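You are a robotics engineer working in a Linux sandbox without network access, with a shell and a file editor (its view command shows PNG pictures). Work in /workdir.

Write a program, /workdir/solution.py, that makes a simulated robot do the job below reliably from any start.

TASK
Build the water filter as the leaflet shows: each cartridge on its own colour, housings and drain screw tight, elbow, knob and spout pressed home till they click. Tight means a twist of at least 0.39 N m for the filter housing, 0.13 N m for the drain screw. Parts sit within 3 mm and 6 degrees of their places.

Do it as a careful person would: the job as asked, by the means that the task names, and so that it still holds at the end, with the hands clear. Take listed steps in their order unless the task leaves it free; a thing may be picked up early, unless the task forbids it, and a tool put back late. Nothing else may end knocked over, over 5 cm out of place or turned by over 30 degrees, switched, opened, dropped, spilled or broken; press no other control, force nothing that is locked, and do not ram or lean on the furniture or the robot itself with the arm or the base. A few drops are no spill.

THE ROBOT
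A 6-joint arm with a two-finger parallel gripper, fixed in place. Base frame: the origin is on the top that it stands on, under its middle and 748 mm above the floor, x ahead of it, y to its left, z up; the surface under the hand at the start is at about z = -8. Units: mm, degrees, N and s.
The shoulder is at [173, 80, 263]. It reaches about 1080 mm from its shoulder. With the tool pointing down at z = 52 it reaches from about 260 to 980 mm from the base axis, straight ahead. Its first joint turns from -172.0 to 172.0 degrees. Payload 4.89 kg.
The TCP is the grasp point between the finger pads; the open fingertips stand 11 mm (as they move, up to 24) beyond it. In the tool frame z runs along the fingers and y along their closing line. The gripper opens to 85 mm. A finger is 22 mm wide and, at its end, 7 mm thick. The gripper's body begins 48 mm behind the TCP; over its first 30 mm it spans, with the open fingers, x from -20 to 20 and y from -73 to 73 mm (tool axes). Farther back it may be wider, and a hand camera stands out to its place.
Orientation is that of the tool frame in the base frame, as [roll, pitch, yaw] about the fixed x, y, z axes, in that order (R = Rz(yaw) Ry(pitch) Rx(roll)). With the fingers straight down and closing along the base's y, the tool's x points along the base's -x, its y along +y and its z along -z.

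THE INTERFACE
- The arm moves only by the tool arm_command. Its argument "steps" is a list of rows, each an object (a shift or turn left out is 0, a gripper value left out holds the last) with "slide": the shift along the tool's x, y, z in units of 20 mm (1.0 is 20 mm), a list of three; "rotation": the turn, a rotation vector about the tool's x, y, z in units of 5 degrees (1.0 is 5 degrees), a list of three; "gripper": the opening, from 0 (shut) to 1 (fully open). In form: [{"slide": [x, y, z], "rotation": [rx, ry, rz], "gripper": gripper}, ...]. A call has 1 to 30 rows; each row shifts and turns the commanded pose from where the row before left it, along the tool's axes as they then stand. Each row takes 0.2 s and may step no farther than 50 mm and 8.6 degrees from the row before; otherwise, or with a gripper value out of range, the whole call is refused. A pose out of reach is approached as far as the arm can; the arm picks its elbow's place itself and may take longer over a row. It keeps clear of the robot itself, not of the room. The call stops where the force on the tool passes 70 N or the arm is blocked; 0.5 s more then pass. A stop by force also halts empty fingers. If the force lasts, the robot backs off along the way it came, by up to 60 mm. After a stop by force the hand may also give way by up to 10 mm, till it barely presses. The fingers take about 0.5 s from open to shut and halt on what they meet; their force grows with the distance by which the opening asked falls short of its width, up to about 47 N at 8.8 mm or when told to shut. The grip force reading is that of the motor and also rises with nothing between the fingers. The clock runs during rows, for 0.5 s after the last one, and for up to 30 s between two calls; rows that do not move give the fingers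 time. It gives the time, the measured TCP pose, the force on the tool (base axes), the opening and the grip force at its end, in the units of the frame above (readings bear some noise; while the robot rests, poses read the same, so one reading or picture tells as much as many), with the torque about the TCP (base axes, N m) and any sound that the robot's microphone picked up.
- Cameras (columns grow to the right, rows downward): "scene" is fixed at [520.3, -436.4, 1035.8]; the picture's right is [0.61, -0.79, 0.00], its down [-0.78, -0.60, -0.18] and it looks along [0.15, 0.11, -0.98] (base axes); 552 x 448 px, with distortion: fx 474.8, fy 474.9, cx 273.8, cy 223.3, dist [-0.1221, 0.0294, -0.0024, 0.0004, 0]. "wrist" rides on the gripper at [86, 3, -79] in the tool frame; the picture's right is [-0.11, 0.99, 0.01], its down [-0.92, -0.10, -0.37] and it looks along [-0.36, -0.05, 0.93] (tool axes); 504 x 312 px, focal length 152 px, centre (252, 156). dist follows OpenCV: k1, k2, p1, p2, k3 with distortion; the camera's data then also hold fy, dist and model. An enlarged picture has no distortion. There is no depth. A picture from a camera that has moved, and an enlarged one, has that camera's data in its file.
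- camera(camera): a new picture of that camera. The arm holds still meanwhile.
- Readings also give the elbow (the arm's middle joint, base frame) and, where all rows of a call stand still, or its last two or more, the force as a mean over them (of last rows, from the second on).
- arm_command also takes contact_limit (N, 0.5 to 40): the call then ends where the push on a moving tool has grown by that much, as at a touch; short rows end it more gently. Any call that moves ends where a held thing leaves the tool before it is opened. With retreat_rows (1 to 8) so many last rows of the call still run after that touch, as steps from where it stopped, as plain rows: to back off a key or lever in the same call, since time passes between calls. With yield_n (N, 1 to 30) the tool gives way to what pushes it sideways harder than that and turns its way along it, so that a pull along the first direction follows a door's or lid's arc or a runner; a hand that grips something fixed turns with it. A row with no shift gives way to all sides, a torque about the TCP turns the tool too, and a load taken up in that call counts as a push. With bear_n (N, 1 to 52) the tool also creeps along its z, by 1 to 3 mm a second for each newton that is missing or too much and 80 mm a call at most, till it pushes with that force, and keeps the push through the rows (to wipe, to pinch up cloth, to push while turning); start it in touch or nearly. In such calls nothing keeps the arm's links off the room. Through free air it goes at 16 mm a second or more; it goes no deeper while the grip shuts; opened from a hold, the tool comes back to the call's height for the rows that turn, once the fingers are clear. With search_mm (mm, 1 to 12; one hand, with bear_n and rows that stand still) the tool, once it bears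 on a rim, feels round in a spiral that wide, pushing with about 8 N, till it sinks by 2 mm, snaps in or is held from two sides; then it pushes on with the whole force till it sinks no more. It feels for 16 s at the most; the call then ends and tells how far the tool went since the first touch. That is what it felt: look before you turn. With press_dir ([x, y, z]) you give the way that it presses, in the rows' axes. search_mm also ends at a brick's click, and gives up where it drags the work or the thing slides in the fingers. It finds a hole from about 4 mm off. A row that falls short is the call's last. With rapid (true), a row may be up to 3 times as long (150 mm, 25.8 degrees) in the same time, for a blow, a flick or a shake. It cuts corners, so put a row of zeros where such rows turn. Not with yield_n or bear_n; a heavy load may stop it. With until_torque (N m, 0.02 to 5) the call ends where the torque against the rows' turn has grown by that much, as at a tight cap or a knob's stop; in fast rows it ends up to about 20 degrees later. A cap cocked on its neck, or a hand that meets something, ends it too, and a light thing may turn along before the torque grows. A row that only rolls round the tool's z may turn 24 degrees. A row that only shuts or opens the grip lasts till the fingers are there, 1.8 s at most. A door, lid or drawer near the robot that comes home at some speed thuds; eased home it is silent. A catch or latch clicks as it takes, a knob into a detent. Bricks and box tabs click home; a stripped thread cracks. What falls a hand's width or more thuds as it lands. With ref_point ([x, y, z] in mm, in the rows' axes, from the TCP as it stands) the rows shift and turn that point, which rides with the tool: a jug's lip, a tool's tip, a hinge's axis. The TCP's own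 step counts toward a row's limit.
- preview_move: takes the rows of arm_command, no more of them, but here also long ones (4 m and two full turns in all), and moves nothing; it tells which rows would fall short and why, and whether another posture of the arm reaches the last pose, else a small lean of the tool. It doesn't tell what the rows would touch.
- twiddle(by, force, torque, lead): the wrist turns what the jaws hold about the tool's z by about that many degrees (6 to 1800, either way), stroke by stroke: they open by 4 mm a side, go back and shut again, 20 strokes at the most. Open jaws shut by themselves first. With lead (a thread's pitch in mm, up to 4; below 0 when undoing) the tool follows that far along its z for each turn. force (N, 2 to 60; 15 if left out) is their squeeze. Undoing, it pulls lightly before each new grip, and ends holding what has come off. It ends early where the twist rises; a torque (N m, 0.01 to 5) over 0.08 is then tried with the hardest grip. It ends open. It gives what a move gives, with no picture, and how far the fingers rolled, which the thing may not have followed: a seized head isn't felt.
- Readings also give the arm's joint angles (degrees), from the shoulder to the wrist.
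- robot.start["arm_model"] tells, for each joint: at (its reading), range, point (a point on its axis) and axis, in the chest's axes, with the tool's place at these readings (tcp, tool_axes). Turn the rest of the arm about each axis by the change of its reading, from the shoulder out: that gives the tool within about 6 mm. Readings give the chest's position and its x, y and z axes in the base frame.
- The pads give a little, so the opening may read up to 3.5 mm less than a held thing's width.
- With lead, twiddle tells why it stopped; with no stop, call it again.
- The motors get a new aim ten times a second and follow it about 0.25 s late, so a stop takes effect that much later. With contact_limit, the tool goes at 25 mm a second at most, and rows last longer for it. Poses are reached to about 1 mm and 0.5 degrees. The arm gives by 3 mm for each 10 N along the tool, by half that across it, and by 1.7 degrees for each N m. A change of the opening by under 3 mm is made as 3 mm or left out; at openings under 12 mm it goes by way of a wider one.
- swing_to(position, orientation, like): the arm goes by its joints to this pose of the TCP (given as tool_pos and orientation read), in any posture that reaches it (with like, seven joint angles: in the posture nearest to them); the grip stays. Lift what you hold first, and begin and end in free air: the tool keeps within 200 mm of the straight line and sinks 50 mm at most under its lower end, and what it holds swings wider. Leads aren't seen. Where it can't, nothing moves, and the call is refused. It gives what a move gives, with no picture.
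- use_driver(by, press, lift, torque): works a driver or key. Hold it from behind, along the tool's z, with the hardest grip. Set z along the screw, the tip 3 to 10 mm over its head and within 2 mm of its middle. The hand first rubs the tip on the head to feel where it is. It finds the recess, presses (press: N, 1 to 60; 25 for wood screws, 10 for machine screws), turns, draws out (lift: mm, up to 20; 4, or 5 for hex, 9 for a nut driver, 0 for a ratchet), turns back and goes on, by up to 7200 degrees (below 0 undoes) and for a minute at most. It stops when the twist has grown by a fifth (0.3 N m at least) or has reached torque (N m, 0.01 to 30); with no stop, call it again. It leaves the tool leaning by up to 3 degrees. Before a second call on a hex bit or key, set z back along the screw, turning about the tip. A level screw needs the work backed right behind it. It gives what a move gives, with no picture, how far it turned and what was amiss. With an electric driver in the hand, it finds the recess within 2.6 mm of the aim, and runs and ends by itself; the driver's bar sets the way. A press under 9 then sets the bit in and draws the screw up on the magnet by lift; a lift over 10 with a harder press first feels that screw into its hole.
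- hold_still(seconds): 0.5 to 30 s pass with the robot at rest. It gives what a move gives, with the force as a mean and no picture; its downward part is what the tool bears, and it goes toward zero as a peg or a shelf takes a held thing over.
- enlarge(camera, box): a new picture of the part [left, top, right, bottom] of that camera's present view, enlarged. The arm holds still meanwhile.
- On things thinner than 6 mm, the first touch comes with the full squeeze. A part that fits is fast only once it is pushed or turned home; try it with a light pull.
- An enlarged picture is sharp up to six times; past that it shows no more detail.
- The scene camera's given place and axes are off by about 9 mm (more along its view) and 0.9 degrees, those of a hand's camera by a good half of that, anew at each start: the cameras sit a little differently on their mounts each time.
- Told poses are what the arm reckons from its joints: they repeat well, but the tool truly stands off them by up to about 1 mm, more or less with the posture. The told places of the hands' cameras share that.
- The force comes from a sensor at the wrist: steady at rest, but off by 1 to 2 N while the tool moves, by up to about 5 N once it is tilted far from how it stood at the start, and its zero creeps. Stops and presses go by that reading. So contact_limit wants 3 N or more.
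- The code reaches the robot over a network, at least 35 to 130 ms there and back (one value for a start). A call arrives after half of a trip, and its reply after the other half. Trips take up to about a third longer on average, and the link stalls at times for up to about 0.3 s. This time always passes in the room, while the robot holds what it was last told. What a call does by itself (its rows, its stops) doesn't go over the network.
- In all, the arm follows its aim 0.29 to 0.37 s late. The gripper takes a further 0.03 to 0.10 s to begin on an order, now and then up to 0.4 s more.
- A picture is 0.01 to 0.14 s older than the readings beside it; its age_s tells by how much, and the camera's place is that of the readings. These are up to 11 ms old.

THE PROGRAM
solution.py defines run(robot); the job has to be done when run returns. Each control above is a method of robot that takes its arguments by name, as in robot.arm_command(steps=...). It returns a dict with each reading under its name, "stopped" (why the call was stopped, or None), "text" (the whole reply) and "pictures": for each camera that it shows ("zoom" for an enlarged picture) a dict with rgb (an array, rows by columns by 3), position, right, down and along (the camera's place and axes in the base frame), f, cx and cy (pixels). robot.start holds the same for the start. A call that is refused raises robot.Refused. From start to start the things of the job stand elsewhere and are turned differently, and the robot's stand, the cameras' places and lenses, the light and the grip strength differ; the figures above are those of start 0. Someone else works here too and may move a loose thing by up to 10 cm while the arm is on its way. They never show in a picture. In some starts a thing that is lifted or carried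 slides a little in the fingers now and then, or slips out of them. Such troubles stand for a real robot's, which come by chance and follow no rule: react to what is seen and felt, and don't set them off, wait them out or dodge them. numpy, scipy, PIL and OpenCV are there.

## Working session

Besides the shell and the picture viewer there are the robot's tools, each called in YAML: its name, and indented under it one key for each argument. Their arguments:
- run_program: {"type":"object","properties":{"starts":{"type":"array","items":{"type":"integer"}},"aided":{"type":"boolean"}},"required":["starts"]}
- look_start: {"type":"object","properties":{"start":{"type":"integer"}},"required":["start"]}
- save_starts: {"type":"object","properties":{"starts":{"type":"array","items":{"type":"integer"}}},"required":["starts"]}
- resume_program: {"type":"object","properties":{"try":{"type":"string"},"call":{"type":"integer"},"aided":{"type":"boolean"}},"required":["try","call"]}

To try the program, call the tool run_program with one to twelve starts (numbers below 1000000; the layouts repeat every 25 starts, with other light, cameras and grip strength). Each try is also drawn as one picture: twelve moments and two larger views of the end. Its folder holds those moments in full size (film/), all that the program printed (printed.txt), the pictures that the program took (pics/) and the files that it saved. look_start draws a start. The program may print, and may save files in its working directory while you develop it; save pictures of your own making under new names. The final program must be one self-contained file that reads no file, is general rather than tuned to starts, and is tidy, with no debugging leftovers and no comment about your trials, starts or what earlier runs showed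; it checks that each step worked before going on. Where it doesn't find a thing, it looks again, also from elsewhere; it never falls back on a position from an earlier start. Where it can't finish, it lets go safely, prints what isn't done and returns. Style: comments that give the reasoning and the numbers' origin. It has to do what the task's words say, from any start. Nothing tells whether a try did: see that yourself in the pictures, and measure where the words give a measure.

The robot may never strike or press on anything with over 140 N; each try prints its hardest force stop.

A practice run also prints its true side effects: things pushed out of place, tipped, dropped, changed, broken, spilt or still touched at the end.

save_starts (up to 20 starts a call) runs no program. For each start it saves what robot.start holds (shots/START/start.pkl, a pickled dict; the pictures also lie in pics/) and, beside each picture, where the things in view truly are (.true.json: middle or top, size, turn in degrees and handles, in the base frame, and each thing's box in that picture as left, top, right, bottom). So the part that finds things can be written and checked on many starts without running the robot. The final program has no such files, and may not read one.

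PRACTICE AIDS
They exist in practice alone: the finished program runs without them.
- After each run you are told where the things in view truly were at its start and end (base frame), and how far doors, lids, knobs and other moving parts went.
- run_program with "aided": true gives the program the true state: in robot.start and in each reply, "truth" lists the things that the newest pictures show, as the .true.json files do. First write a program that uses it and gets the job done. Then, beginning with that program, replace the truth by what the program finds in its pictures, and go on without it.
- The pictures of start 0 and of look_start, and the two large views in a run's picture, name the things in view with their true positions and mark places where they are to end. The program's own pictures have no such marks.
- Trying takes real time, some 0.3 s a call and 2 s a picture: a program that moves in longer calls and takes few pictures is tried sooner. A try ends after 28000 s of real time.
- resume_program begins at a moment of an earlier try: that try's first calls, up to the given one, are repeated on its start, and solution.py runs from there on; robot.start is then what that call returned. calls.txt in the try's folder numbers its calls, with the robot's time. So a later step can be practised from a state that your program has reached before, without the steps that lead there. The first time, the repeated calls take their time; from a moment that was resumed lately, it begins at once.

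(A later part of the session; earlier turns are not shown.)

```bash
cd /workdir && cat src/a_geometry.py src/b_arm.py src/c_parts.py
```

```text
import collections
import functools
import heapq
import itertools
import operator

import cv2
import numpy as np
from scipy import ndimage
from scipy.spatial.distance import cdist
from scipy.spatial.transform import Rotation

# --------------------------------------------------------------------------------------------------
# Geometry. Lengths are in mm and angles in degrees throughout.
# --------------------------------------------------------------------------------------------------

EX, EY, UP = np.eye(3)


def unit(v):
    v = np.asarray(v, float)
    return v / np.maximum(np.linalg.norm(v, axis=-1, keepdims=True), 1e-9)


def dot(a, b):
    return np.einsum('...i,...i', a, b)


def cross(a, b):
    """As np.cross, which is slow for single vectors."""
    return np.array([a[1] * b[2] - a[2] * b[1], a[2] * b[0] - a[0] * b[2], a[0] * b[1] - a[1] * b[0]])


def dist(a, b):
    return float(np.linalg.norm(np.subtract(a, b)))


def turn(vector):
    """The rotation matrix of a rotation vector."""
    return cv2.Rodrigues(np.radians(np.asarray(vector, float)))[0]


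def turn_vector(matrix):
    return np.degrees(Rotation.from_matrix(matrix).as_rotvec())


def level(angle):
    """The level unit vector with that heading."""
    return np.array([np.cos(np.radians(angle)), np.sin(np.radians(angle)), 0.0])


def spokes(count):
    return np.array([level(360 * k / count) for k in range(count)])


def heading(v):
    return float(np.degrees(np.arctan2(v[1], v[0])))


def wrap(angle):
    return (angle + 180.0) % 360.0 - 180.0


def angle_between(a, b):
    return float(np.degrees(np.arccos(np.clip(unit(a) @ unit(b), -1, 1))))


def swing_onto(a, b):
    """The least rotation that takes direction a to direction b."""
    return turn(unit(cross(a, b)) * angle_between(a, b))


def across(axis):
    """Two unit vectors square to the axis and to each other."""
    u = unit(cross(axis, EX if abs(axis[0]) < 0.9 else EY))
    return u, cross(axis, u)


class Pose:
    """A frame: its origin p, and its axes as the columns of R."""

    def __init__(self, p=(0, 0, 0), R=np.eye(3)):
        self.p, self.R = np.array(p, float), np.array(R, float)
        self.x, self.y, self.z = self.R.T

    def __matmul__(self, other):
        if isinstance(other, Pose):
            return Pose(self @ other.p, self.R @ other.R)
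        return np.asarray(other) @ self.R.T + self.p

    def inverse(self):
        return Pose(-self.R.T @ self.p, self.R.T)

    def local(self, points):
        return (np.asarray(points) - self.p) @ self.R

    def shifted(self, by):
        return Pose(self.p + by, self.R)

    def turned(self, matrix, about=None):
        about = self.p if about is None else about
        return Pose(about + matrix @ (self.p - about), matrix @ self.R)

    def toward(self, other, share):
        return Pose(self.p + share * (other.p - self.p),
                    self.R @ turn(share * turn_vector(self.R.T @ other.R)))

    def angle_to(self, other):
        return float(np.degrees(np.arccos(np.clip((np.sum(self.R * other.R) - 1) / 2, -1, 1))))


# Sight lines that graze a solid by less than this pass it, so that it doesn't hide its own outline.
GRAZE = 0.15


class Rod:
    """A cylinder or cone from a to b (points, or heights on the z axis), perhaps with a bore.

    rims tells which of its ends show as a line in a picture; a clear rod hides nothing; lobes is
    the share by which the radius swells and shrinks, eight times round.
    """

    def __init__(self, a, b, radius, end_radius=None, bore=0.0, rims=(0, 1), clear=False, lobes=0.0):
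        self.a, self.b = (v * UP if np.isscalar(v) else np.array(v, float) for v in (a, b))
        self.radii = np.array([radius, radius if end_radius is None else end_radius], float)
        self.bore, self.rims, self.clear, self.lobes = bore, rims, clear, lobes
        self.length, self.axis = dist(self.a, self.b), unit(self.b - self.a)
        self.middle = (self.a + self.b) / 2
        self.reach = float(np.hypot(self.length / 2, self.radii.max()))

    def placed(self, pose, scale=1.0):
        return Rod(pose @ (self.a * scale), pose @ (self.b * scale), *self.radii * scale,
                   self.bore * scale, self.rims, self.clear, self.lobes)

    def distance(self, points):
        """How far the points are from the solid; below zero inside it."""
        d = points - self.a
        t = d @ self.axis
        r = np.sqrt(np.maximum(dot(d, d) - t * t, 0))
        radial = r - self.radii[0] - np.diff(self.radii) * np.clip(t / self.length, 0, 1)
        if self.bore:
            radial = np.maximum(radial, self.bore - r)
        axial = np.abs(t - self.length / 2) - self.length / 2
        return (np.hypot(np.maximum(radial, 0), np.maximum(axial, 0))
                + np.minimum(np.maximum(radial, axial), 0))

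    def hides(self, points, eye):
        """Which points it hides: their sight lines run between its ends, mantle and bore."""
        if self.clear:
            return np.zeros(len(points), bool)
        start, ray = points - self.a, eye - points
        height, climb = start @ self.axis, ray @ self.axis + 1e-9
        ends = (np.array([[GRAZE], [self.length - GRAZE]]) - height) / climb
        start, ray = start - np.outer(height, self.axis), ray - np.outer(climb, self.axis)
        speed = dot(ray, ray) + 1e-9
        nearest = -dot(start, ray) / speed
        miss = dot(start, start) - nearest ** 2 * speed
        outer, inner = (np.sqrt(np.maximum(radius ** 2 - miss, 0) / speed)
                        for radius in (self.radii.min() - GRAZE, self.bore and self.bore + GRAZE))
        enter = np.maximum(np.maximum(ends.min(axis=0), nearest - outer), 0)
        leave = np.minimum(np.minimum(ends.max(axis=0), nearest + outer), 1)
        return (enter < leave) & ((enter < nearest - inner) | (leave > nearest + inner))

    def circle(self, share, radius, spacing):
        """Points round the axis at that share of the length, and their tangents."""
        u, v = across(self.axis)
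        angles = np.linspace(0, 2 * np.pi, max(6, int(2 * np.pi * radius / spacing)), endpoint=False)
        angles = angles[:, None]
        out, along = np.cos(angles) * u + np.sin(angles) * v, np.cos(angles) * v - np.sin(angles) * u
        return (self.a + share * (self.b - self.a) + radius * (1 - self.lobes * np.cos(8 * angles)) * out,
                along + 8 * self.lobes * np.sin(8 * angles) * out)

    def lines(self, eye, spacing):
        """Points and tangents of its rims and of its two flanks as seen from the eye."""
        for end in self.rims:
            for radius in filter(None, (self.radii[end], self.bore)):
                yield self.circle(end, radius, spacing)
        height = (eye - self.a) @ self.axis
        aside = eye - self.a - height * self.axis
        slope = (self.radii[1] - self.radii[0]) / self.length
        cosine = (self.radii[0] + slope * height) / max(np.linalg.norm(aside), 1e-6)
        # A foreshortened flank gets fewer points, so that it counts as much as it shows.
        count = round(self.length * np.linalg.norm(aside) / dist(eye, self.a) / spacing)
        if abs(cosine) < 1 and count:
            shares = (np.arange(count)[:, None] + 0.5) / count
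            for sine in np.sqrt(1 - cosine ** 2) * np.array([-1, 1]):
                out = cosine * unit(aside) + sine * cross(self.axis, unit(aside))
                first, last = self.a + self.radii[0] * out, self.b + self.radii[1] * out
                yield first + shares * (last - first), np.tile(unit(last - first), (count, 1))

    def skin(self, spacing):
        """Points spread over its mantle and its end faces."""
        shares = np.linspace(0, 1, int(self.length / spacing) + 2)
        rings = [(share, np.interp(share, (0, 1), self.radii)) for share in shares]
        rings += [(end, radius) for end in self.rims
                  for radius in np.arange(self.radii[end] - spacing, self.bore, -spacing)]
        return np.concatenate([self.circle(*ring, spacing)[0] for ring in rings])


class Box:
    """A box between two corners that are given in a frame."""

    def __init__(self, low, high, pose=Pose()):
        self.pose = Pose(pose @ (np.add(low, high) / 2), pose.R)
        self.half = np.abs(np.subtract(high, low)) / 2
        self.middle, self.reach = self.pose.p, float(np.linalg.norm(self.half))

    def placed(self, pose, scale=1.0):
        return Box(-self.half * scale, self.half * scale, pose @ Pose(self.middle * scale, self.pose.R))

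    def distance(self, points):
        d = np.abs(self.pose.local(points)) - self.half
        return np.linalg.norm(np.maximum(d, 0), axis=-1) + np.minimum(d.max(axis=-1), 0)

    def hides(self, points, eye):
        start = self.pose.local(points)
        faces = (np.array([-1, 1])[:, None, None] * (self.half - GRAZE) - start) / (
            self.pose.local(eye) - start + 1e-9)
        return np.maximum(faces.min(axis=0).max(axis=1), 0) < np.minimum(faces.max(axis=0).min(axis=1), 1)


def hidden(points, eye, solids):
    """Which of the points lie behind one of the solids."""
    covered = np.zeros(len(points), bool)
    if len(points):
        rays = unit(points - eye)
        for solid in solids:
            toward = solid.middle - eye
            if toward @ toward - max((rays @ toward).max(), 0) ** 2 < solid.reach ** 2:
                covered |= solid.hides(points, eye)
    return covered


class Shape:
    """A part's solid, made of rods, in the part's own frame."""

    def __init__(self, rods, scale=1.0):
        self.rods = [rod.placed(Pose(), scale) for rod in rods]
        self.skin = np.concatenate([rod.skin(6.0) for rod in self.rods])
        self.middle = (self.skin.min(axis=0) + self.skin.max(axis=0)) / 2
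        self.reach = float(np.linalg.norm(self.skin - self.middle, axis=1).max())
        self.longest = np.eye(3)[np.ptp(self.skin, axis=0).argmax()]

    def outline(self, pose, eye, spacing):
        """Points and tangents of the lines that it shows to the eye when it stands at the pose."""
        eye = pose.local(eye)
        lines = [line for rod in self.rods for line in rod.lines(eye, spacing)]
        points, tangents = (np.concatenate(column) for column in zip(*lines))
        seen = ~hidden(points, eye, self.rods)
        return pose @ points[seen], tangents[seen] @ pose.R.T


# --------------------------------------------------------------------------------------------------
# The arm: kinematics, its bulk, and moves along a list of poses.
# --------------------------------------------------------------------------------------------------

FULL_OPENING = 85.0
PAD_LENGTH, PAD_WIDTH = 37.0, 22.0


class Trouble(Exception):
    """A step didn't work out; the caller looks again and tries anew."""


class Blocked(Trouble):
    """The hand met something where there was thought to be room."""


def tool_axes(azimuth, tilt=0.0):
    """Jaws level, the camera toward azimuth; a tilt above 0 points the fingers that way too."""
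    x = level(azimuth)
    return np.column_stack([x, cross(-UP, x), -UP]) @ turn(EY * tilt)


def tip_length(opening):
    """How far the fingertips stand beyond the TCP: 11 mm open and 24 shut, on links of 57 mm."""
    return float(np.sqrt(57.0 ** 2 - (opening / 2 - 5.5) ** 2) - 32.7)


def beads(a, b, radius, spacing=None):
    """A row of spheres (x, y, z, radius) from a to b."""
    count = int(dist(a, b) / (spacing or radius)) + 2
    return np.c_[np.linspace(a, b, count), np.full(count, radius)]


def carried(pose, spheres):
    return np.column_stack([pose @ spheres[:, :3], spheres[:, 3]])


class Kinematics:
    """Closed-form kinematics of the elbow-up posture that the arm starts in."""

    def __init__(self, start):
        model = start['arm_model']
        points, side = np.array(model['point']), np.array(model['axis'][1])
        self.origin = points[0] + start['chest position']
        self.upper, self.fore = dist(points[0], points[3]), dist(points[3], points[4])
        self.shoulder_offset, self.fore_offset, self.offset = (points[[1, 4, 5]] - points[0]) @ side
        to_tcp = np.array(model['tcp']) - points[5]
        self.link, self.hand = (abs(to_tcp @ model['axis'][joint]) for joint in (5, 6))
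        # The third of the seven listed joints is a dummy. The limits keep the arm off its stops
        # and off its singular postures: the straight elbow and the aligned wrist.
        self.low, self.high = np.delete(np.array(model['range']), 2, axis=0).T + [[4], [-4]]
        self.low[2], self.low[4], self.high[4] = 10.0, 18.0, 162.0

    def joints(self, pose):
        """The joint angles for a pose of the TCP, or None where it is out of reach."""
        centre = pose.p - self.hand * pose.z - self.origin
        radius = np.hypot(*centre[:2])
        if radius < 1.2 * self.offset:
            return None
        q1 = heading(centre) - np.degrees(np.arcsin(self.offset / radius))
        out, side = level(q1), level(q1 + 90)
        pitch = np.arctan2(-pose.z @ out, -pose.z[2])
        link = np.cos(pitch) * out - np.sin(pitch) * UP
        u, z = (centre - self.link * link) @ np.c_[out, UP]
        cosine = (u * u + z * z - self.upper ** 2 - self.fore ** 2) / (2 * self.upper * self.fore)
        if abs(cosine) > 1:
            return None
        q3 = np.arccos(cosine)
        q2 = np.arctan2(u, z) - np.arctan2(self.fore * np.sin(q3), self.upper + self.fore * cosine)
        q5 = np.arccos(np.clip(pose.z @ side, -1, 1))
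        q6 = np.arctan2(pose.y @ link, -pose.x @ link)
        q = np.r_[q1, np.degrees([q2, q3, q2 + q3 - pitch, q5, q6])]
        return q if np.all((q >= self.low) & (q <= self.high)) else None

    def chain(self, q):
        """The elbow, the three points of the wrist, and the pose of the TCP."""
        out, side = level(q[0]), level(q[0] + 90)
        a, b, pitch = np.radians([q[1], q[1] + q[2], q[1] + q[2] - q[3]])
        elbow = self.origin + self.fore_offset * side + self.upper * (np.sin(a) * out + np.cos(a) * UP)
        first = elbow + self.fore * (np.sin(b) * out + np.cos(b) * UP)
        second = first + (self.offset - self.fore_offset) * side
        link = np.cos(pitch) * out - np.sin(pitch) * UP
        third = second + self.link * link
        z = turn(-link * q[4]) @ side
        R = np.column_stack([-link, cross(link, z), z]) @ turn(UP * q[5])
        return (elbow, first, second, third), Pose(third + self.hand * z, R)

    def bulk(self, q):
        """Forearm and wrist as spheres, and upper arm and forearm as rods for the hand to avoid."""
        (elbow, first, second, third), pose = self.chain(q)
        side = level(q[0] + 90)
        # Each wrist housing juts out behind its joint.
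        spheres = [beads(elbow, first, 48), beads(first - 20 * side, second, 48, 30),
                   beads(second - 25 * unit(third - second), third, 48, 30),
                   beads(third - 25 * pose.z, third, 48, 30)]
        upper = self.origin + self.shoulder_offset * side, elbow + (self.shoulder_offset - self.fore_offset) * side
        return np.concatenate(spheres), [Rod(*upper, 65), Rod(elbow, first, 50)]


@functools.lru_cache
def hand_spheres(opening, lens):
    """The hand as spheres in the tool frame, as measured in pictures of it from two sides."""
    half, tip = opening / 2, tip_length(opening)
    finger = [beads((x, half + 3.5, tip - 3.5), (x, half + 3.5, tip - 36), 3.8, 5) for x in (-7.5, 0, 7.5)]
    finger += [beads((0, half + 8, tip - 13), (0, half + 8, tip - 40), 7)]
    for x in (-7, 7):
        finger += [beads((x, half + 9, tip - 47), (x, half + 26, tip - 50), 8.5),
                   beads((x, half + 26, tip - 50), (x, 58 + opening / 10, -68 - opening / 4), 8.5),
                   beads((1.6 * x, half + 9, tip - 47), (1.6 * x, 13, -80), 8)]
    finger = np.concatenate(finger)
    camera = lens.p - 16 * lens.z
    return np.concatenate([
        finger, finger * (1, -1, 1, 1),
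        beads((0, -12, -70), (0, 12, -70), 22, 12), beads((0, -24, -88), (0, 24, -88), 23, 16),
        beads((0, 0, -128), (0, 0, -220), 42, 20), beads((-38, 0, -102), (-38, 0, -110), 26),
        beads(camera - 5 * lens.x, camera + 5 * lens.x, 22), beads(camera, (38, 0, -122), 14)])


class Arm:
    """Moves the robot and keeps its latest readings."""

    def __init__(self, robot):
        self.robot = robot
        self.kinematics = Kinematics(robot.start)
        self.heard = ''
        self.note(robot.start)
        # Rows add up from the commanded pose, which under load is not the measured one.
        self.aim = self.pose

    def note(self, reply):
        self.pose = Pose(reply['tool_pos'],
                         Rotation.from_euler('xyz', reply['orientation'], degrees=True).as_matrix())
        self.q = np.delete(np.array(reply['joint angles'], float), 2)
        self.force = np.array(reply['contact_force'], float)
        self.torque = np.array(reply['wrist_torque'], float)
        self.opening, self.squeeze = reply['grip_width'], reply['grasp_force']
        self.stopped = reply['stopped']
        self.heard += str(reply.get('heard', ''))

    def command(self, rows, **options):
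        self.note(self.robot.arm_command(steps=rows, **options))

    def unloaded(self):
        """In free air the tool is where it was told to be."""
        self.aim = self.pose

    def trim(self):
        """Have the next move make up for most of the arm's miss; the rest is chance, and doesn't repeat."""
        self.aim = self.aim.toward(self.pose, 0.6)

    def follow(self, goals, step=40.0, swing=7.0, **options):
        """Go straight from pose to pose, by at most step and swing a row. False if stopped.

        A number among the poses sets the opening.
        """
        rows, way = [], [self.aim]
        for goal in goals:
            start = way[-1]
            if not isinstance(goal, Pose):
                rows.append({'gripper': float(np.clip(goal / FULL_OPENING, 0, 1))})
                way.append(start)
                continue
            count = max(1, int(np.ceil(max(dist(start.p, goal.p) / step, start.angle_to(goal) / swing) - 1e-3)))
            for k in range(count):
                here, there = way[-1], start.toward(goal, (k + 1) / count)
                rows.append({'slide': (here.local(there.p) / 20).round(6).tolist(),
                             'rotation': (turn_vector(here.R.T @ there.R) / 5).round(6).tolist()})
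                way.append(there)
        for first in range(0, len(rows), 30):
            leg = way[first:first + 31]
            self.command(rows[first:first + 30], **options)
            self.aim = leg[-1]
            if self.stopped:
                # A stop leaves the commanded pose on the path, as far along as the tool got.
                fine = [a.toward(b, share) for a, b in zip(leg, leg[1:]) for share in np.linspace(0, 1, 21)]
                self.aim = min(fine, key=lambda at: dist(at.p, self.pose.p) + at.angle_to(self.pose))
                return False
        return True

    def shift(self, by, **options):
        return self.follow([self.aim.shifted(by)], **options)

    def screwing(self, angle, advance=0.0):
        """Poses that roll the tool on by that angle, and advance it along its z."""
        shares = np.linspace(0, 1, 2 + int(abs(angle) / 120))[1:]
        return [self.aim @ Pose(share * advance * UP, turn(share * angle * UP)) for share in shares]

    def grip(self, opening):
        self.follow([opening, self.aim])

    def rest(self):
        """Stand still for a moment: only then do force and torque read true."""
        self.command([{}, {}])

    def bear(self, force, **options):
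        """Press straight down. Giving way to the sides keeps the arm's flexing from dragging the base."""
        self.command([{}] * 4, bear_n=force, press_dir=(-self.pose.R[2]).tolist(), **(options or {'yield_n': 2}))
        self.unloaded()


# --------------------------------------------------------------------------------------------------
# The kit. Its sizes were measured in close pictures and are given for a base plate 240 mm long;
# the whole kit scales with the plate, which is measured anew each time.
# --------------------------------------------------------------------------------------------------

PLATE = Box((-120, -60, 0), (120, 60, 26.6))
PLATE_TOP, DISC_TOP, PORT_TOP, BOSS_TOP = 26.6, 37.2, 38.1, 42.0
BOSS_PITCH, BOSS_RADIUS = 76.0, 22.4
BOSSES = [np.array([x, 23.73, 0]) for x in (0, -BOSS_PITCH, BOSS_PITCH)]
PORTS = [np.array([x, -39.69, 0]) for x in (-100, -38, 38, 100)]
BOSS_RODS = [Rod(PLATE_TOP, BOSS_TOP, 22.0, bore=19.1, rims=(1,)),
             Rod(DISC_TOP - 0.4, DISC_TOP, 16.8, bore=10.0, rims=(1,))]
PORT_RODS = [Rod(PLATE_TOP, PORT_TOP, 9.45, rims=(1,))]
BASE_RODS = ([rod.placed(Pose(at)) for at in BOSSES for rod in BOSS_RODS]
             + [rod.placed(Pose(at)) for at in PORTS for rod in PORT_RODS])

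# The rings wait on a ridge, the tubes and the spout in a rack; heights are over the table.
RIDGE_TOP = 10.6
RACK = Box((-113, -57, 0), (113, 57, 15.3))
RACK_TUBES = np.array([(x, -36.5, 3.3) for x in (-93, -31, 31)])
RACK_SPOUT = np.array([93.5, 0, 6.0])

# A leaflet is a board that leans back, with a scale of its own.
BOARD_WIDTH, BOARD_HEIGHT, BOARD_LEAN = 389.0, 279.0, 30.0

# The fingertips reach this far beyond the point at which a part is gripped.
GRIP_DEPTH = 8.0


def lying(height, roll=0.0):
    """A part's pose on its side, its axis along x at that height."""
    return Pose(height * UP, turn(EY * 90) @ turn(UP * roll))


def tipped(height, angle):
    """A part's pose when tipped over by that angle, its foot at that height."""
    return Pose(height * UP, turn(EY * angle))


class Kind:
    """A kind of part, in its own frame: z up its axis from its foot.

    tone: how it stands out in a picture, at the height and radius that core gives.
    rests: its poses on a flat top, the usual ones first.
    grips: (x, z, width, closing) for the point between the pads and their closing line, None where
    any across the axis will do; the better ones first.
    heights: of its foot over the table where it meets its seat, where it comes to rest in it, and
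    when it is home.
    period: the turn about z after which it looks the same, 0 if it is round.
    """

    def __init__(self, name, rods, tone, core, rests, grips, heights, period=0, two_ended=False):
        self.name, self.rods, self.tone, self.core = name, rods, tone, core
        self.rests, self.grips, self.period, self.two_ended = rests, grips, period, two_ended
        self.entry, self.rest, self.home = heights


def cartridge(colour, tone):
    return Kind(colour + ' cartridge', [Rod(0, 81.5, 18, bore=6.8)], tone, (78, 10), [Pose(), lying(18)],
                [(0, 70, 36, None), (0, 58, 36, None)], (TUBE_TOP, DISC_TOP, DISC_TOP), two_ended=True)


TUBE_TOP = PLATE_TOP + 95
PUSH_FIT = (PORT_TOP, 29.6, 27.6)
HOOK = [(22.2 - 22.2 * np.cos(a), 0, 100.3 + 22.2 * np.sin(a)) for a in np.linspace(0, np.pi, 7)]

# A ring is pinched by its wall. The inner finger can't pass the boss, so it falls the last bit.
RING = Kind('seal ring', [Rod(1.05, 3.45, 26.2, bore=22.8)], 'red', (2.3, 24.5), [Pose()],
            [(23.6, GRIP_DEPTH + 0.7, 5.2, EX)], (BOSS_TOP, BOSS_TOP + 1, PLATE_TOP), two_ended=True)
TUBE = Kind('core tube', [Rod(0, 95, 6.05, bore=3.75)], None, (48, 0), [Pose(), lying(6)],
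            [(0, 82, 12.2, None), (0, 66, 12.2, None)], (DISC_TOP, PLATE_TOP, PLATE_TOP), two_ended=True)
CARTRIDGES = [cartridge('white', 'light'), cartridge('black', 'dark'), cartridge('orange', 'yellow')]
HOUSING = Kind('housing', [Rod(0, 12.5, 26.3, bore=23.4), Rod(12.5, 92, 25.4, rims=(), clear=True),
                           Rod(92, 96.7, 25.4, 19, rims=(), clear=True), Rod(96.7, 108.4, 16.3),
                           Rod(108.4, 110, 16.3, 13, rims=(), clear=True)],
               'light', (103, 5), [Pose(), lying(25.8), tipped(110, 180)],
               [(0, 108.5, 33.2, None), (0, 76, 50.6, None), (0, 55, 50.6, None)], (TUBE_TOP, 37.5, 30.7))
SCREW = Kind('drain screw', [Rod(0, 10.1, 4.5, rims=(0,)), Rod(10.1, 22.2, 10)], 'yellow', (16, 3),
             [Pose(), lying(10), tipped(2.7, 56), tipped(23, 180)],
             [(0, 22, 19.8, None), (0, 17, 19.8, None), (0, 11, 19.8, None), (0, 11.3, 22.6, UP)], (PORT_TOP, 34.7, 27.6))
KNOB = Kind('knob', [Rod(0, 10.9, 4.5, rims=(0,)), Rod(10.9, 24.8, 12, lobes=0.05),
                     Rod(24.8, 27.2, 12, 10.2, rims=(1,), lobes=0.05)], 'dark', (18, 3),
            [Pose(), lying(12.2), tipped(2.6, 51), tipped(27.2, 180)], 
            [(0, 22, 24.7, EX), (0, 13.6, 24.7, EX), (0, 13.6, 27.2, UP)], PUSH_FIT, period=45)
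# On its side the elbow rolls by 6 degrees, till its outlet touches the table.
ELBOW = Kind('elbow', [Rod(0, 10.2, 4.5, rims=(0,)), Rod(10.2, 31, 8.1, rims=(0,)), Rod(31, 33.6, 8.1, 5.4),
                       Rod((0, 0, 24.5), (18.9, 0, 24.5), 6.3, rims=(1,))], 'light', (23, 2),
             [lying(7.7, 84), lying(7.7, -84), tipped(2, 48), tipped(33.6, 180), tipped(18.9, 90), Pose()],
             [(5.4, 24.5, 28.5, EX), (0, 24.5, 16.2, EY), (5.4, 17, 28.5, EX), (2, 16.8, 33.6, UP)], PUSH_FIT, period=360)
SPOUT = Kind('spout', [Rod(0, 10, 4.5, rims=(0,)), Rod(10, 35, 7.9), Rod(35, 100.3, 4.25, rims=())]
             + [Rod(a, b, 4.25, rims=()) for a, b in zip(HOOK, HOOK[1:])]
             + [Rod(HOOK[-1], (44.4, 0, 91), 4.25, rims=(1,))], None, (60, 0),
             [lying(7, 86), lying(7, -86)],
             [(0, 100, 8.5, EY), (0, 82, 8.5, None), (0, 62, 8.5, None)], PUSH_FIT, period=360)
```

```bash
cd /workdir && cat src/d_vision.py
```

```text
# --------------------------------------------------------------------------------------------------
# Vision. Light, colours and exposure vary, so parts are told by their outlines and by how they
# stand out from what is round them, never by a fixed colour.
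# --------------------------------------------------------------------------------------------------

# Each tone as a function of the logarithms of red, green and blue, so that gain drops out.
TONES = {'light': lambda r, g, b: np.minimum(np.minimum(r, g), b),
         'dark': lambda r, g, b: -np.maximum(np.maximum(r, g), b),
         'red': lambda r, g, b: r - g,
         'yellow': lambda r, g, b: 0.7 * g - b}
DIRECTIONS = 8
FINE = 64


def sample(image, pixels, mode=cv2.INTER_LINEAR):
    """The image at an array of (column, row); OpenCV takes under 32768 of them in a line."""
    flat = np.clip(pixels, -9, 9999).astype(np.float32).reshape(1, -1, 2)
    values = [cv2.remap(image, flat[:, first:first + 32000], None, mode)[0]
              for first in range(0, flat.shape[1], 32000)]
    return np.concatenate(values or [image[0, :0]]).reshape(pixels.shape[:-1] + image.shape[2:])


def joined(tiles):
    """Tiles stacked top to bottom, their exposures evened out at the seams."""
    steps = [np.median((above[-1] + 1.0) / (below[0] + 1.0), axis=0) for above, below in zip(tiles, tiles[1:])]
    gains = np.cumprod([np.ones(3)] + steps, axis=0)
    gains = np.float32(gains / np.median(gains, axis=0))
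    return np.concatenate([tile * gain for tile, gain in zip(tiles, gains)])


def mosaic(rows):
    """One picture from rows of adjoining enlarged ones."""
    strips = [joined([tile['rgb'].swapaxes(0, 1) for tile in row]).swapaxes(0, 1) for row in rows]
    return dict(rows[0][0], rgb=np.ascontiguousarray(joined(strips)))


def camera_pose(picture):
    axes = np.column_stack([picture['right'], picture['down'], picture['along']])
    return Pose(picture['position'], Rotation.from_matrix(axes).as_matrix())


class Shot:
    """A picture of the hand's camera, with the hand (spheres in the base frame) masked out."""

    def __init__(self, picture, hand, correction):
        self.told, self.told_focus = camera_pose(picture), picture['f']
        self.centre = np.array([picture['cx'], picture['cy']]) - 0.5
        self.correct(correction)
        # Whole numbers, FINE to a grey level, take half the memory of floats.
        self.image = (FINE * cv2.GaussianBlur(picture['rgb'], (0, 0), 0.9)).astype(np.uint16)
        # Most of a picture is flat, so its weaker slopes tell the grain.
        self.grain = max(0.7, float(np.percentile(np.linalg.norm(self.slopes(self.lattice(6))[..., 0], axis=2), 35)))
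        self.open = self.beside(hand)
        self.maps = {}

    def correct(self, correction):
        """Apply the camera's true offset (3), turn (3) and change of focal length (percent)."""
        self.camera = self.told @ Pose(correction[:3], turn(correction[3:6]))
        self.eye = self.camera.p
        self.focus = self.told_focus * (1 + correction[6] / 100)

    @property
    def rgb(self):
        return self.image / np.float32(FINE)

    def colours(self, pixels):
        return sample(self.image, pixels) / np.float32(FINE)

    def slopes(self, pixels):
        """How the three colours change there, to the right and downward."""
        return np.stack([self.colours(pixels + way) - self.colours(pixels - way) for way in np.eye(2)], axis=-1) / 2

    def lattice(self, spacing):
        steps = (np.arange((spacing - 1) / 2, size, spacing) for size in self.image.shape[1::-1])
        return np.stack(np.meshgrid(*steps), axis=-1)

    def beside(self, hand):
        """A mask of the pixels that the hand leaves open; it is worked out for every sixth."""
        hand = hand[self.camera.local(hand[:, :3])[:, 2] > hand[:, 3]]
        toward = hand[:, :3] - self.eye
        grazing = np.sqrt(dot(toward, toward) - hand[:, 3] ** 2)
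        free = np.uint8([np.all(row @ toward.T < grazing, axis=1) for row in self.rays(self.lattice(6))])
        mask = cv2.resize(free, self.image.shape[1::-1], interpolation=cv2.INTER_NEAREST)
        return cv2.erode(mask, np.ones((7, 7), np.uint8), borderValue=0)

    def project(self, points):
        local = self.camera.local(points)
        return self.centre + self.focus * local[..., :2] / np.maximum(local[..., 2:], 1e-3)

    def rays(self, pixels):
        flat = (pixels - self.centre) / self.focus
        return unit(np.concatenate([flat, np.ones_like(flat[..., :1])], axis=-1)) @ self.camera.R.T

    def pixel_size(self, point):
        return dist(point, self.eye) / self.focus

    def shows(self, points):
        return sample(self.open, self.project(points), cv2.INTER_NEAREST) > 0

    def contrast(self, tone):
        """How far each pixel stands out in that tone from the ground, 75 pixels round it: 0 to 255."""
        if tone not in self.maps:
            value = cv2.blur(TONES[tone](*cv2.split(np.log(self.rgb + 8))), (3, 3))
            ground = cv2.morphologyEx(cv2.blur(value, (9, 9)), cv2.MORPH_OPEN, np.ones((75, 75), np.uint8))
            self.maps[tone] = np.uint8(255 * np.clip((value - ground) / 0.6, 0, 1))
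        return self.maps[tone]

    def line_map(self):
        """For each direction, stacked: how plainly a line of it passes within 2 pixels."""
        if 'lines' not in self.maps:
            cos = sin = 0
            for channel in cv2.split(self.image):
                right, down = (cv2.Sobel(channel, cv2.CV_32F, x, 1 - x, scale=1 / 8 / FINE) for x in (1, 0))
                cos, sin = cos + right * right - down * down, sin + 2 * right * down
            power = np.hypot(cos, sin) + 1e-6
            weight = 255 * power / (power + np.float32(5 * self.grain) ** 2)
            layers = []
            for angle in np.linspace(0, 2 * np.pi, DIRECTIONS, endpoint=False, dtype=np.float32):
                match = np.maximum(-(cos * np.cos(angle) + sin * np.sin(angle)) / power, 0)
                layers.append(cv2.dilate((weight * match * match).astype(np.uint8), np.ones((5, 5), np.uint8)))
            self.maps['lines'] = np.stack(layers) * self.open
        return self.maps['lines']

    def outline(self, shape, pose, spacing, solids=()):
        """The points of a part's outline that this picture shows, and their directions in it."""
        points, tangents = shape.outline(pose, self.eye, spacing)
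        seen = self.shows(points) & ~hidden(points, self.eye, solids)
        points, tangents = points[seen], tangents[seen]
        return points, unit(self.project(points + 0.1 * tangents) - self.project(points))


class Camera:
    """Takes enlarged pictures with the hand's camera."""

    def __init__(self, arm):
        self.arm, self.picture = arm, arm.robot.start['pictures']['wrist']
        self.lens = arm.pose.inverse() @ camera_pose(self.picture)
        self.frame = np.array(self.picture['rgb'].shape[1::-1], float)
        self.correction = np.zeros(7)

    def tiles(self, low, high, zoom):
        """The region between two corners of the plain picture, enlarged piece by piece."""
        tile = self.frame / zoom
        counts = np.clip(np.ceil((high - low) / tile - 0.05), 1, int(zoom)).astype(int)
        first = np.clip((low + high - counts * tile) / 2, 0, self.frame - counts * tile)

        def piece(corner):
            box = np.r_[corner, np.minimum(corner + tile, self.frame)]
            return self.arm.robot.enlarge(camera='wrist', box=box.clip(0).tolist())['pictures']['zoom']

        rows = [[piece(first + tile * (i, j)) for i in range(counts[0])] for j in range(counts[1])]
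        return Shot(mosaic(rows), carried(self.arm.pose, hand_spheres(self.arm.opening, self.lens)), self.correction)

    def panorama(self):
        return self.tiles(0 * self.frame, self.frame, 3)

    def look(self, points, margin=10.0, pixel_size=0.45):
        """A picture of the points and so much round them, in which a pixel spans no more than that."""
        local = (self.arm.pose @ self.lens).local(points)
        scale = self.picture['f'] / np.maximum(local[:, 2:], 20)
        middle = self.picture['cx'], self.picture['cy']
        low = np.clip(middle + ((local[:, :2] - margin) * scale).min(axis=0), 0, self.frame - 1)
        high = np.clip(middle + ((local[:, :2] + margin) * scale).max(axis=0), low + 1, self.frame)
        # Past six times an enlargement shows nothing more.
        zoom = max(min(self.frame / (high - low)), round(1 / (pixel_size * np.median(scale))))
        return self.tiles(low, high, min(zoom, 6))


def emphasis(along):
    """Each outline point's direction as a number, and its weight.

    Rare directions count for more: straight lines are everywhere, and it is ends and bends that tell a part.
    """
    numbers = np.round(np.arctan2(along[:, 1], along[:, 0]) / np.pi * DIRECTIONS).astype(int) % DIRECTIONS
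    weights = np.bincount(numbers)[numbers] ** -0.5
    return numbers, weights * len(weights) / max(weights.sum(), 1e-9)


class Edges:
    """The edges that a picture shows within reach (in mm) of a part's outline."""

    def __init__(self, shot, shape, pose, reach, solids=()):
        self.shot, self.size = shot, shot.pixel_size(pose @ shape.middle)
        spacing = max(2.5 * self.size, 1.0)
        points, along = shot.outline(shape, pose, spacing, solids)
        normals = along[:, ::-1] * (1, -1)
        span = max(1.5, reach / self.size)
        step = max(0.5, span / 16)
        offsets = step * np.arange(-np.ceil(span / step) - 1, np.ceil(span / step) + 2)
        pixels = shot.project(points)[:, None] + offsets[:, None] * normals[:, None]
        slopes = shot.slopes(pixels)
        crossing, running = (np.linalg.norm(dot(slopes, way[:, None, None]), axis=2) for way in (normals, along))
        before, here, after = crossing[:, :-2], crossing[:, 1:-1], crossing[:, 2:]
        # An edge is a peak that runs within 27 degrees of the outline; the nearer one is preferred.
        peaks = (here > before) & (here >= after) & (here > 2 * running[:, 1:-1]) & (here > 2.5 * shot.grain)
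        merit = peaks * np.sqrt(here) * np.exp(-0.8 * (offsets[1:-1] / span) ** 2)
        rows = np.flatnonzero(peaks.any(axis=1))
        best = rows, merit[rows].argmax(axis=1)
        between = 0.5 * (before - after)[best] / (before - 2 * here + after)[best]
        self.points, self.normals = points[rows], normals[rows]
        self.pixels = pixels[:, 1:-1][best] + (step * between)[:, None] * self.normals
        # Each point's weight is booked to the half of the part that it is on.
        upper = (pose.local(points) - shape.middle) @ shape.longest > 0
        weights = emphasis(along)[1][:, None] * np.c_[~upper, upper]
        self.weights, self.sought = weights[rows], weights.sum(axis=0)
        self.tolerance = 0.35 + 0.6 * self.size

    def misses(self, motion=Pose()):
        """How far the outline, so moved, is from these edges, in mm."""
        return dot(self.shot.project(motion @ self.points) - self.pixels, self.normals) * self.size


def robust_step(misses, start, spread, soft):
    """A Gauss-Newton step that makes the misses small, discounting those well over soft.

    The unknowns stand at start, and are drawn to zero with the given standard deviations.
    """
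    now = misses(0 * start)
    slopes = np.column_stack([(misses(1e-3 * way) - now) / 1e-3 for way in np.eye(len(start))])
    prior = np.diag(1 / np.square(spread))
    step = 0 * start
    for _ in range(6):
        # Neighbouring edge points err alike, so each counts as a tenth of a measurement.
        weights = 0.1 / (soft ** 2 + (now + slopes @ step) ** 2)
        step = -np.linalg.solve(slopes.T * weights @ slopes + prior, slopes.T @ (weights * now) + prior @ start)
    return step


def fit(shape, pose, shots, spread, reach=4.0, solids=(), frame=None):
    """Pull a part's outline onto the edges in the pictures.

    spread: how freely it shifts along and turns about the axes of frame, by default level axes
    through its middle. Gives its pose, and the share of the outline in view that lies on edges.
    """
    frame = frame or Pose(pose @ shape.middle)
    guess, change = pose, np.zeros(6)

    def motion(x):
        return frame @ Pose(x[:3], turn(x[3:])) @ frame.inverse()

    for span in np.geomspace(reach, 0.8, 2 + int(2 * np.log(max(reach, 1)))):
        found = [Edges(shot, shape, pose, span, solids) for shot in shots]
        tolerance = np.concatenate([np.full(len(edges.points), edges.tolerance) for edges in found])
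        undo = motion(change).inverse()

        def misses(step):
            moved = motion(change + step) @ undo
            return np.concatenate([edges.misses(moved) for edges in found])

        step = robust_step(misses, change, spread, np.maximum(span / 3, tolerance / 2))
        hits = (np.abs(misses(step)) < tolerance) @ np.concatenate([edges.weights for edges in found])
        change = change + step
        pose = motion(change) @ guess
    # The added points keep a scrap of outline from passing for the whole, and one half alone won't do.
    sought = sum(edges.sought for edges in found)
    share = hits.sum() / (sought.sum() + 10)
    return pose, min(share, 1.7 * np.min((hits + 20 * share) / (sought + 20)))


def ground_grid(centre, radius, height, spacing=3.5):
    """Level points that fill a circle."""
    steps = np.arange(-radius, radius + 1e-6, spacing)
    x, y = (values.ravel() for values in np.meshgrid(steps, steps))
    return np.c_[x + centre[0], y + centre[1], np.full(len(x), height)][np.hypot(x, y) <= radius]


def standing_out(shots, tone, places, pattern, solids):
    """The mean contrast at a pattern of points over each place, in the pictures that show it."""
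    total, count = np.zeros((2, len(places)))
    middles = places + pattern.mean(axis=0)
    for shot in shots:
        seen = np.flatnonzero(shot.shows(middles))
        seen = seen[~hidden(middles[seen], shot.eye, solids)]
        total[seen] += sample(shot.contrast(tone), shot.project(places[seen] + pattern[:, None])).mean(axis=0)
        count[seen] += 1
    return total / np.maximum(count, min(len(shots), 1.4))


def line_scores(shape, pose, shifts, shots, solids=()):
    """How well the part's outline lies on lines, for each of these shifts of its pose."""
    total, count = np.zeros(len(shifts)), 12
    for shot in shots:
        points, along = shot.outline(shape, pose, np.clip(shape.reach / 8, 3, 7), solids)
        layers, weights = emphasis(along)
        lines = shot.line_map()
        pixels = np.clip(shot.project(points + shifts[:, None]) + 0.5, 0, np.array(lines.shape[:0:-1]) - 1)
        total += lines[layers, pixels[..., 1].astype(int), pixels[..., 0].astype(int)] @ weights / 255
        count += len(points)
    return total / count


def seek(shape, poses, shifts, shots, spread, solids=(), frame=None):
    """As fit, from those of the poses and their shifts that suit the pictures best."""
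    scores = np.array([line_scores(shape, pose, shifts, shots, solids) for pose in poses])
    guesses = [poses[k].shifted(shifts[scores[k].argmax()]) for k in np.argsort(-scores.max(axis=1))[:3]]
    return max((fit(shape, guess, shots, spread, 3.0, solids, frame) for guess in guesses), key=lambda found: found[1])


def top_view(shot, image, corner, size, spacing):
    """The image laid onto a level rectangle that begins at the corner; x runs along its columns."""
    row = corner + np.outer(np.arange(0, size[0], spacing), EX)
    return sample(image, np.float32([shot.project(row + y * EY) for y in np.arange(0, size[1], spacing)]))


def peaks_of(image, window, count):
    """The (column, row) of the highest local maxima."""
    rows, columns = np.nonzero((image == ndimage.maximum_filter(image, window)) & (image > 0))
    return np.c_[columns, rows][np.argsort(-image[rows, columns])[:count]]


def base_guesses(shot):
    """Poses and scales of the base, from pairs of bull's-eyes such as its bosses make."""
    # The table is about level with the robot's foot, which puts the bosses near this height.
    corner, spacing = np.r_[shot.eye[:2] - 600, 40.0], 1.5
    view = top_view(shot, np.log(shot.rgb[..., 2] + 8) * shot.open, corner, (1200, 1200), spacing)
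    slope = cv2.Sobel(view, -1, 1, 0) + 1j * cv2.Sobel(view, -1, 0, 1)
    doubled = (slope ** 2 / (np.abs(slope) ** 2 + 0.2)).astype(np.complex64)
    x, y = np.meshgrid(*[spacing * np.arange(-18, 19)] * 2)
    pattern = np.exp(2j * np.arctan2(y, x)) * (np.abs(np.hypot(x, y) - 16) < 11)
    roundness = cv2.filter2D(doubled.real, -1, pattern.real) + cv2.filter2D(doubled.imag, -1, pattern.imag)
    centres = corner + spacing * np.c_[peaks_of(roundness, 21, 7), np.zeros(7)]
    for middle, end in itertools.permutations(centres, 2):
        scale = dist(middle, end) / BOSS_PITCH
        if 0.85 < scale < 1.4:
            for yaw in heading(end - middle) + np.array([0, 180]):
                axes = turn(UP * yaw)
                yield Pose(middle - axes @ (BOSSES[0] + 39 * UP) * scale, axes), scale


def calibrate(pose, scale, shots, correction, reaches):
    """Fit the base's pose and scale together with the camera's error, from views of the base."""
    # The camera's error is told to be about 5 mm and 0.5 degrees; the base may be anywhere.
    spread = np.r_[5, 5, 9, 0.5, 0.5, 0.5, 0.5, np.full(5, 50.0)]
    for reach in reaches:
        found = []
        for shot in shots:
            shot.correct(correction)
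            shape = Shape(BASE_RODS, scale)
            # Each view is matched on its own first: they don't agree until the camera is known.
            shifts = ground_grid((0, 0), reach, 0, 1.5)
            near = pose.shifted(shifts[line_scores(shape, pose, shifts, [shot]).argmax()]) if reach > 3 else pose
            near, share = fit(shape, near, [shot], (9, 9, 9, 0.01, 0.01, 3), min(reach, 2.5))
            if share > 0.4:
                edges = Edges(shot, shape, near, 0.8)
                edges.points = near.local(edges.points)
                found.append(edges)
        if len(found) < 2:
            raise Trouble('the base shows in too few views')

        def moved(x):
            return pose.shifted(x[7:10]).turned(turn(UP * x[10]))

        def misses(x):
            for edges in found:
                edges.shot.correct(correction + x[:7])
            grown = Pose(moved(x).p, moved(x).R * (1 + x[11] / 100))
            return np.concatenate([edges.misses(grown) for edges in found])

        soft = np.concatenate([np.full(len(edges.points), edges.tolerance / 2) for edges in found])
        step = robust_step(misses, np.r_[correction, np.zeros(5)], spread, np.maximum(soft, reach / 15))
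        pose, scale, correction = moved(step), scale * (1 + step[11] / 100), correction + step[:7]
    for shot in shots:
        shot.correct(correction)
    return pose, scale, correction


def find_base(shots):
    """The likeliest pose and scale of the base, and the share of its outline that is there."""
    best = (None, 1.0, 0.0)
    for shot in shots:
        for pose, scale in base_guesses(shot):
            pose, share = fit(Shape(BASE_RODS, scale), pose, [shot], (9, 9, 9, 0.01, 0.01, 3))
            if share > best[2] and shot.shows(pose @ (np.array(PORTS + BOSSES) * scale)).sum() >= 5:
                best = pose, scale, share
    return best
```

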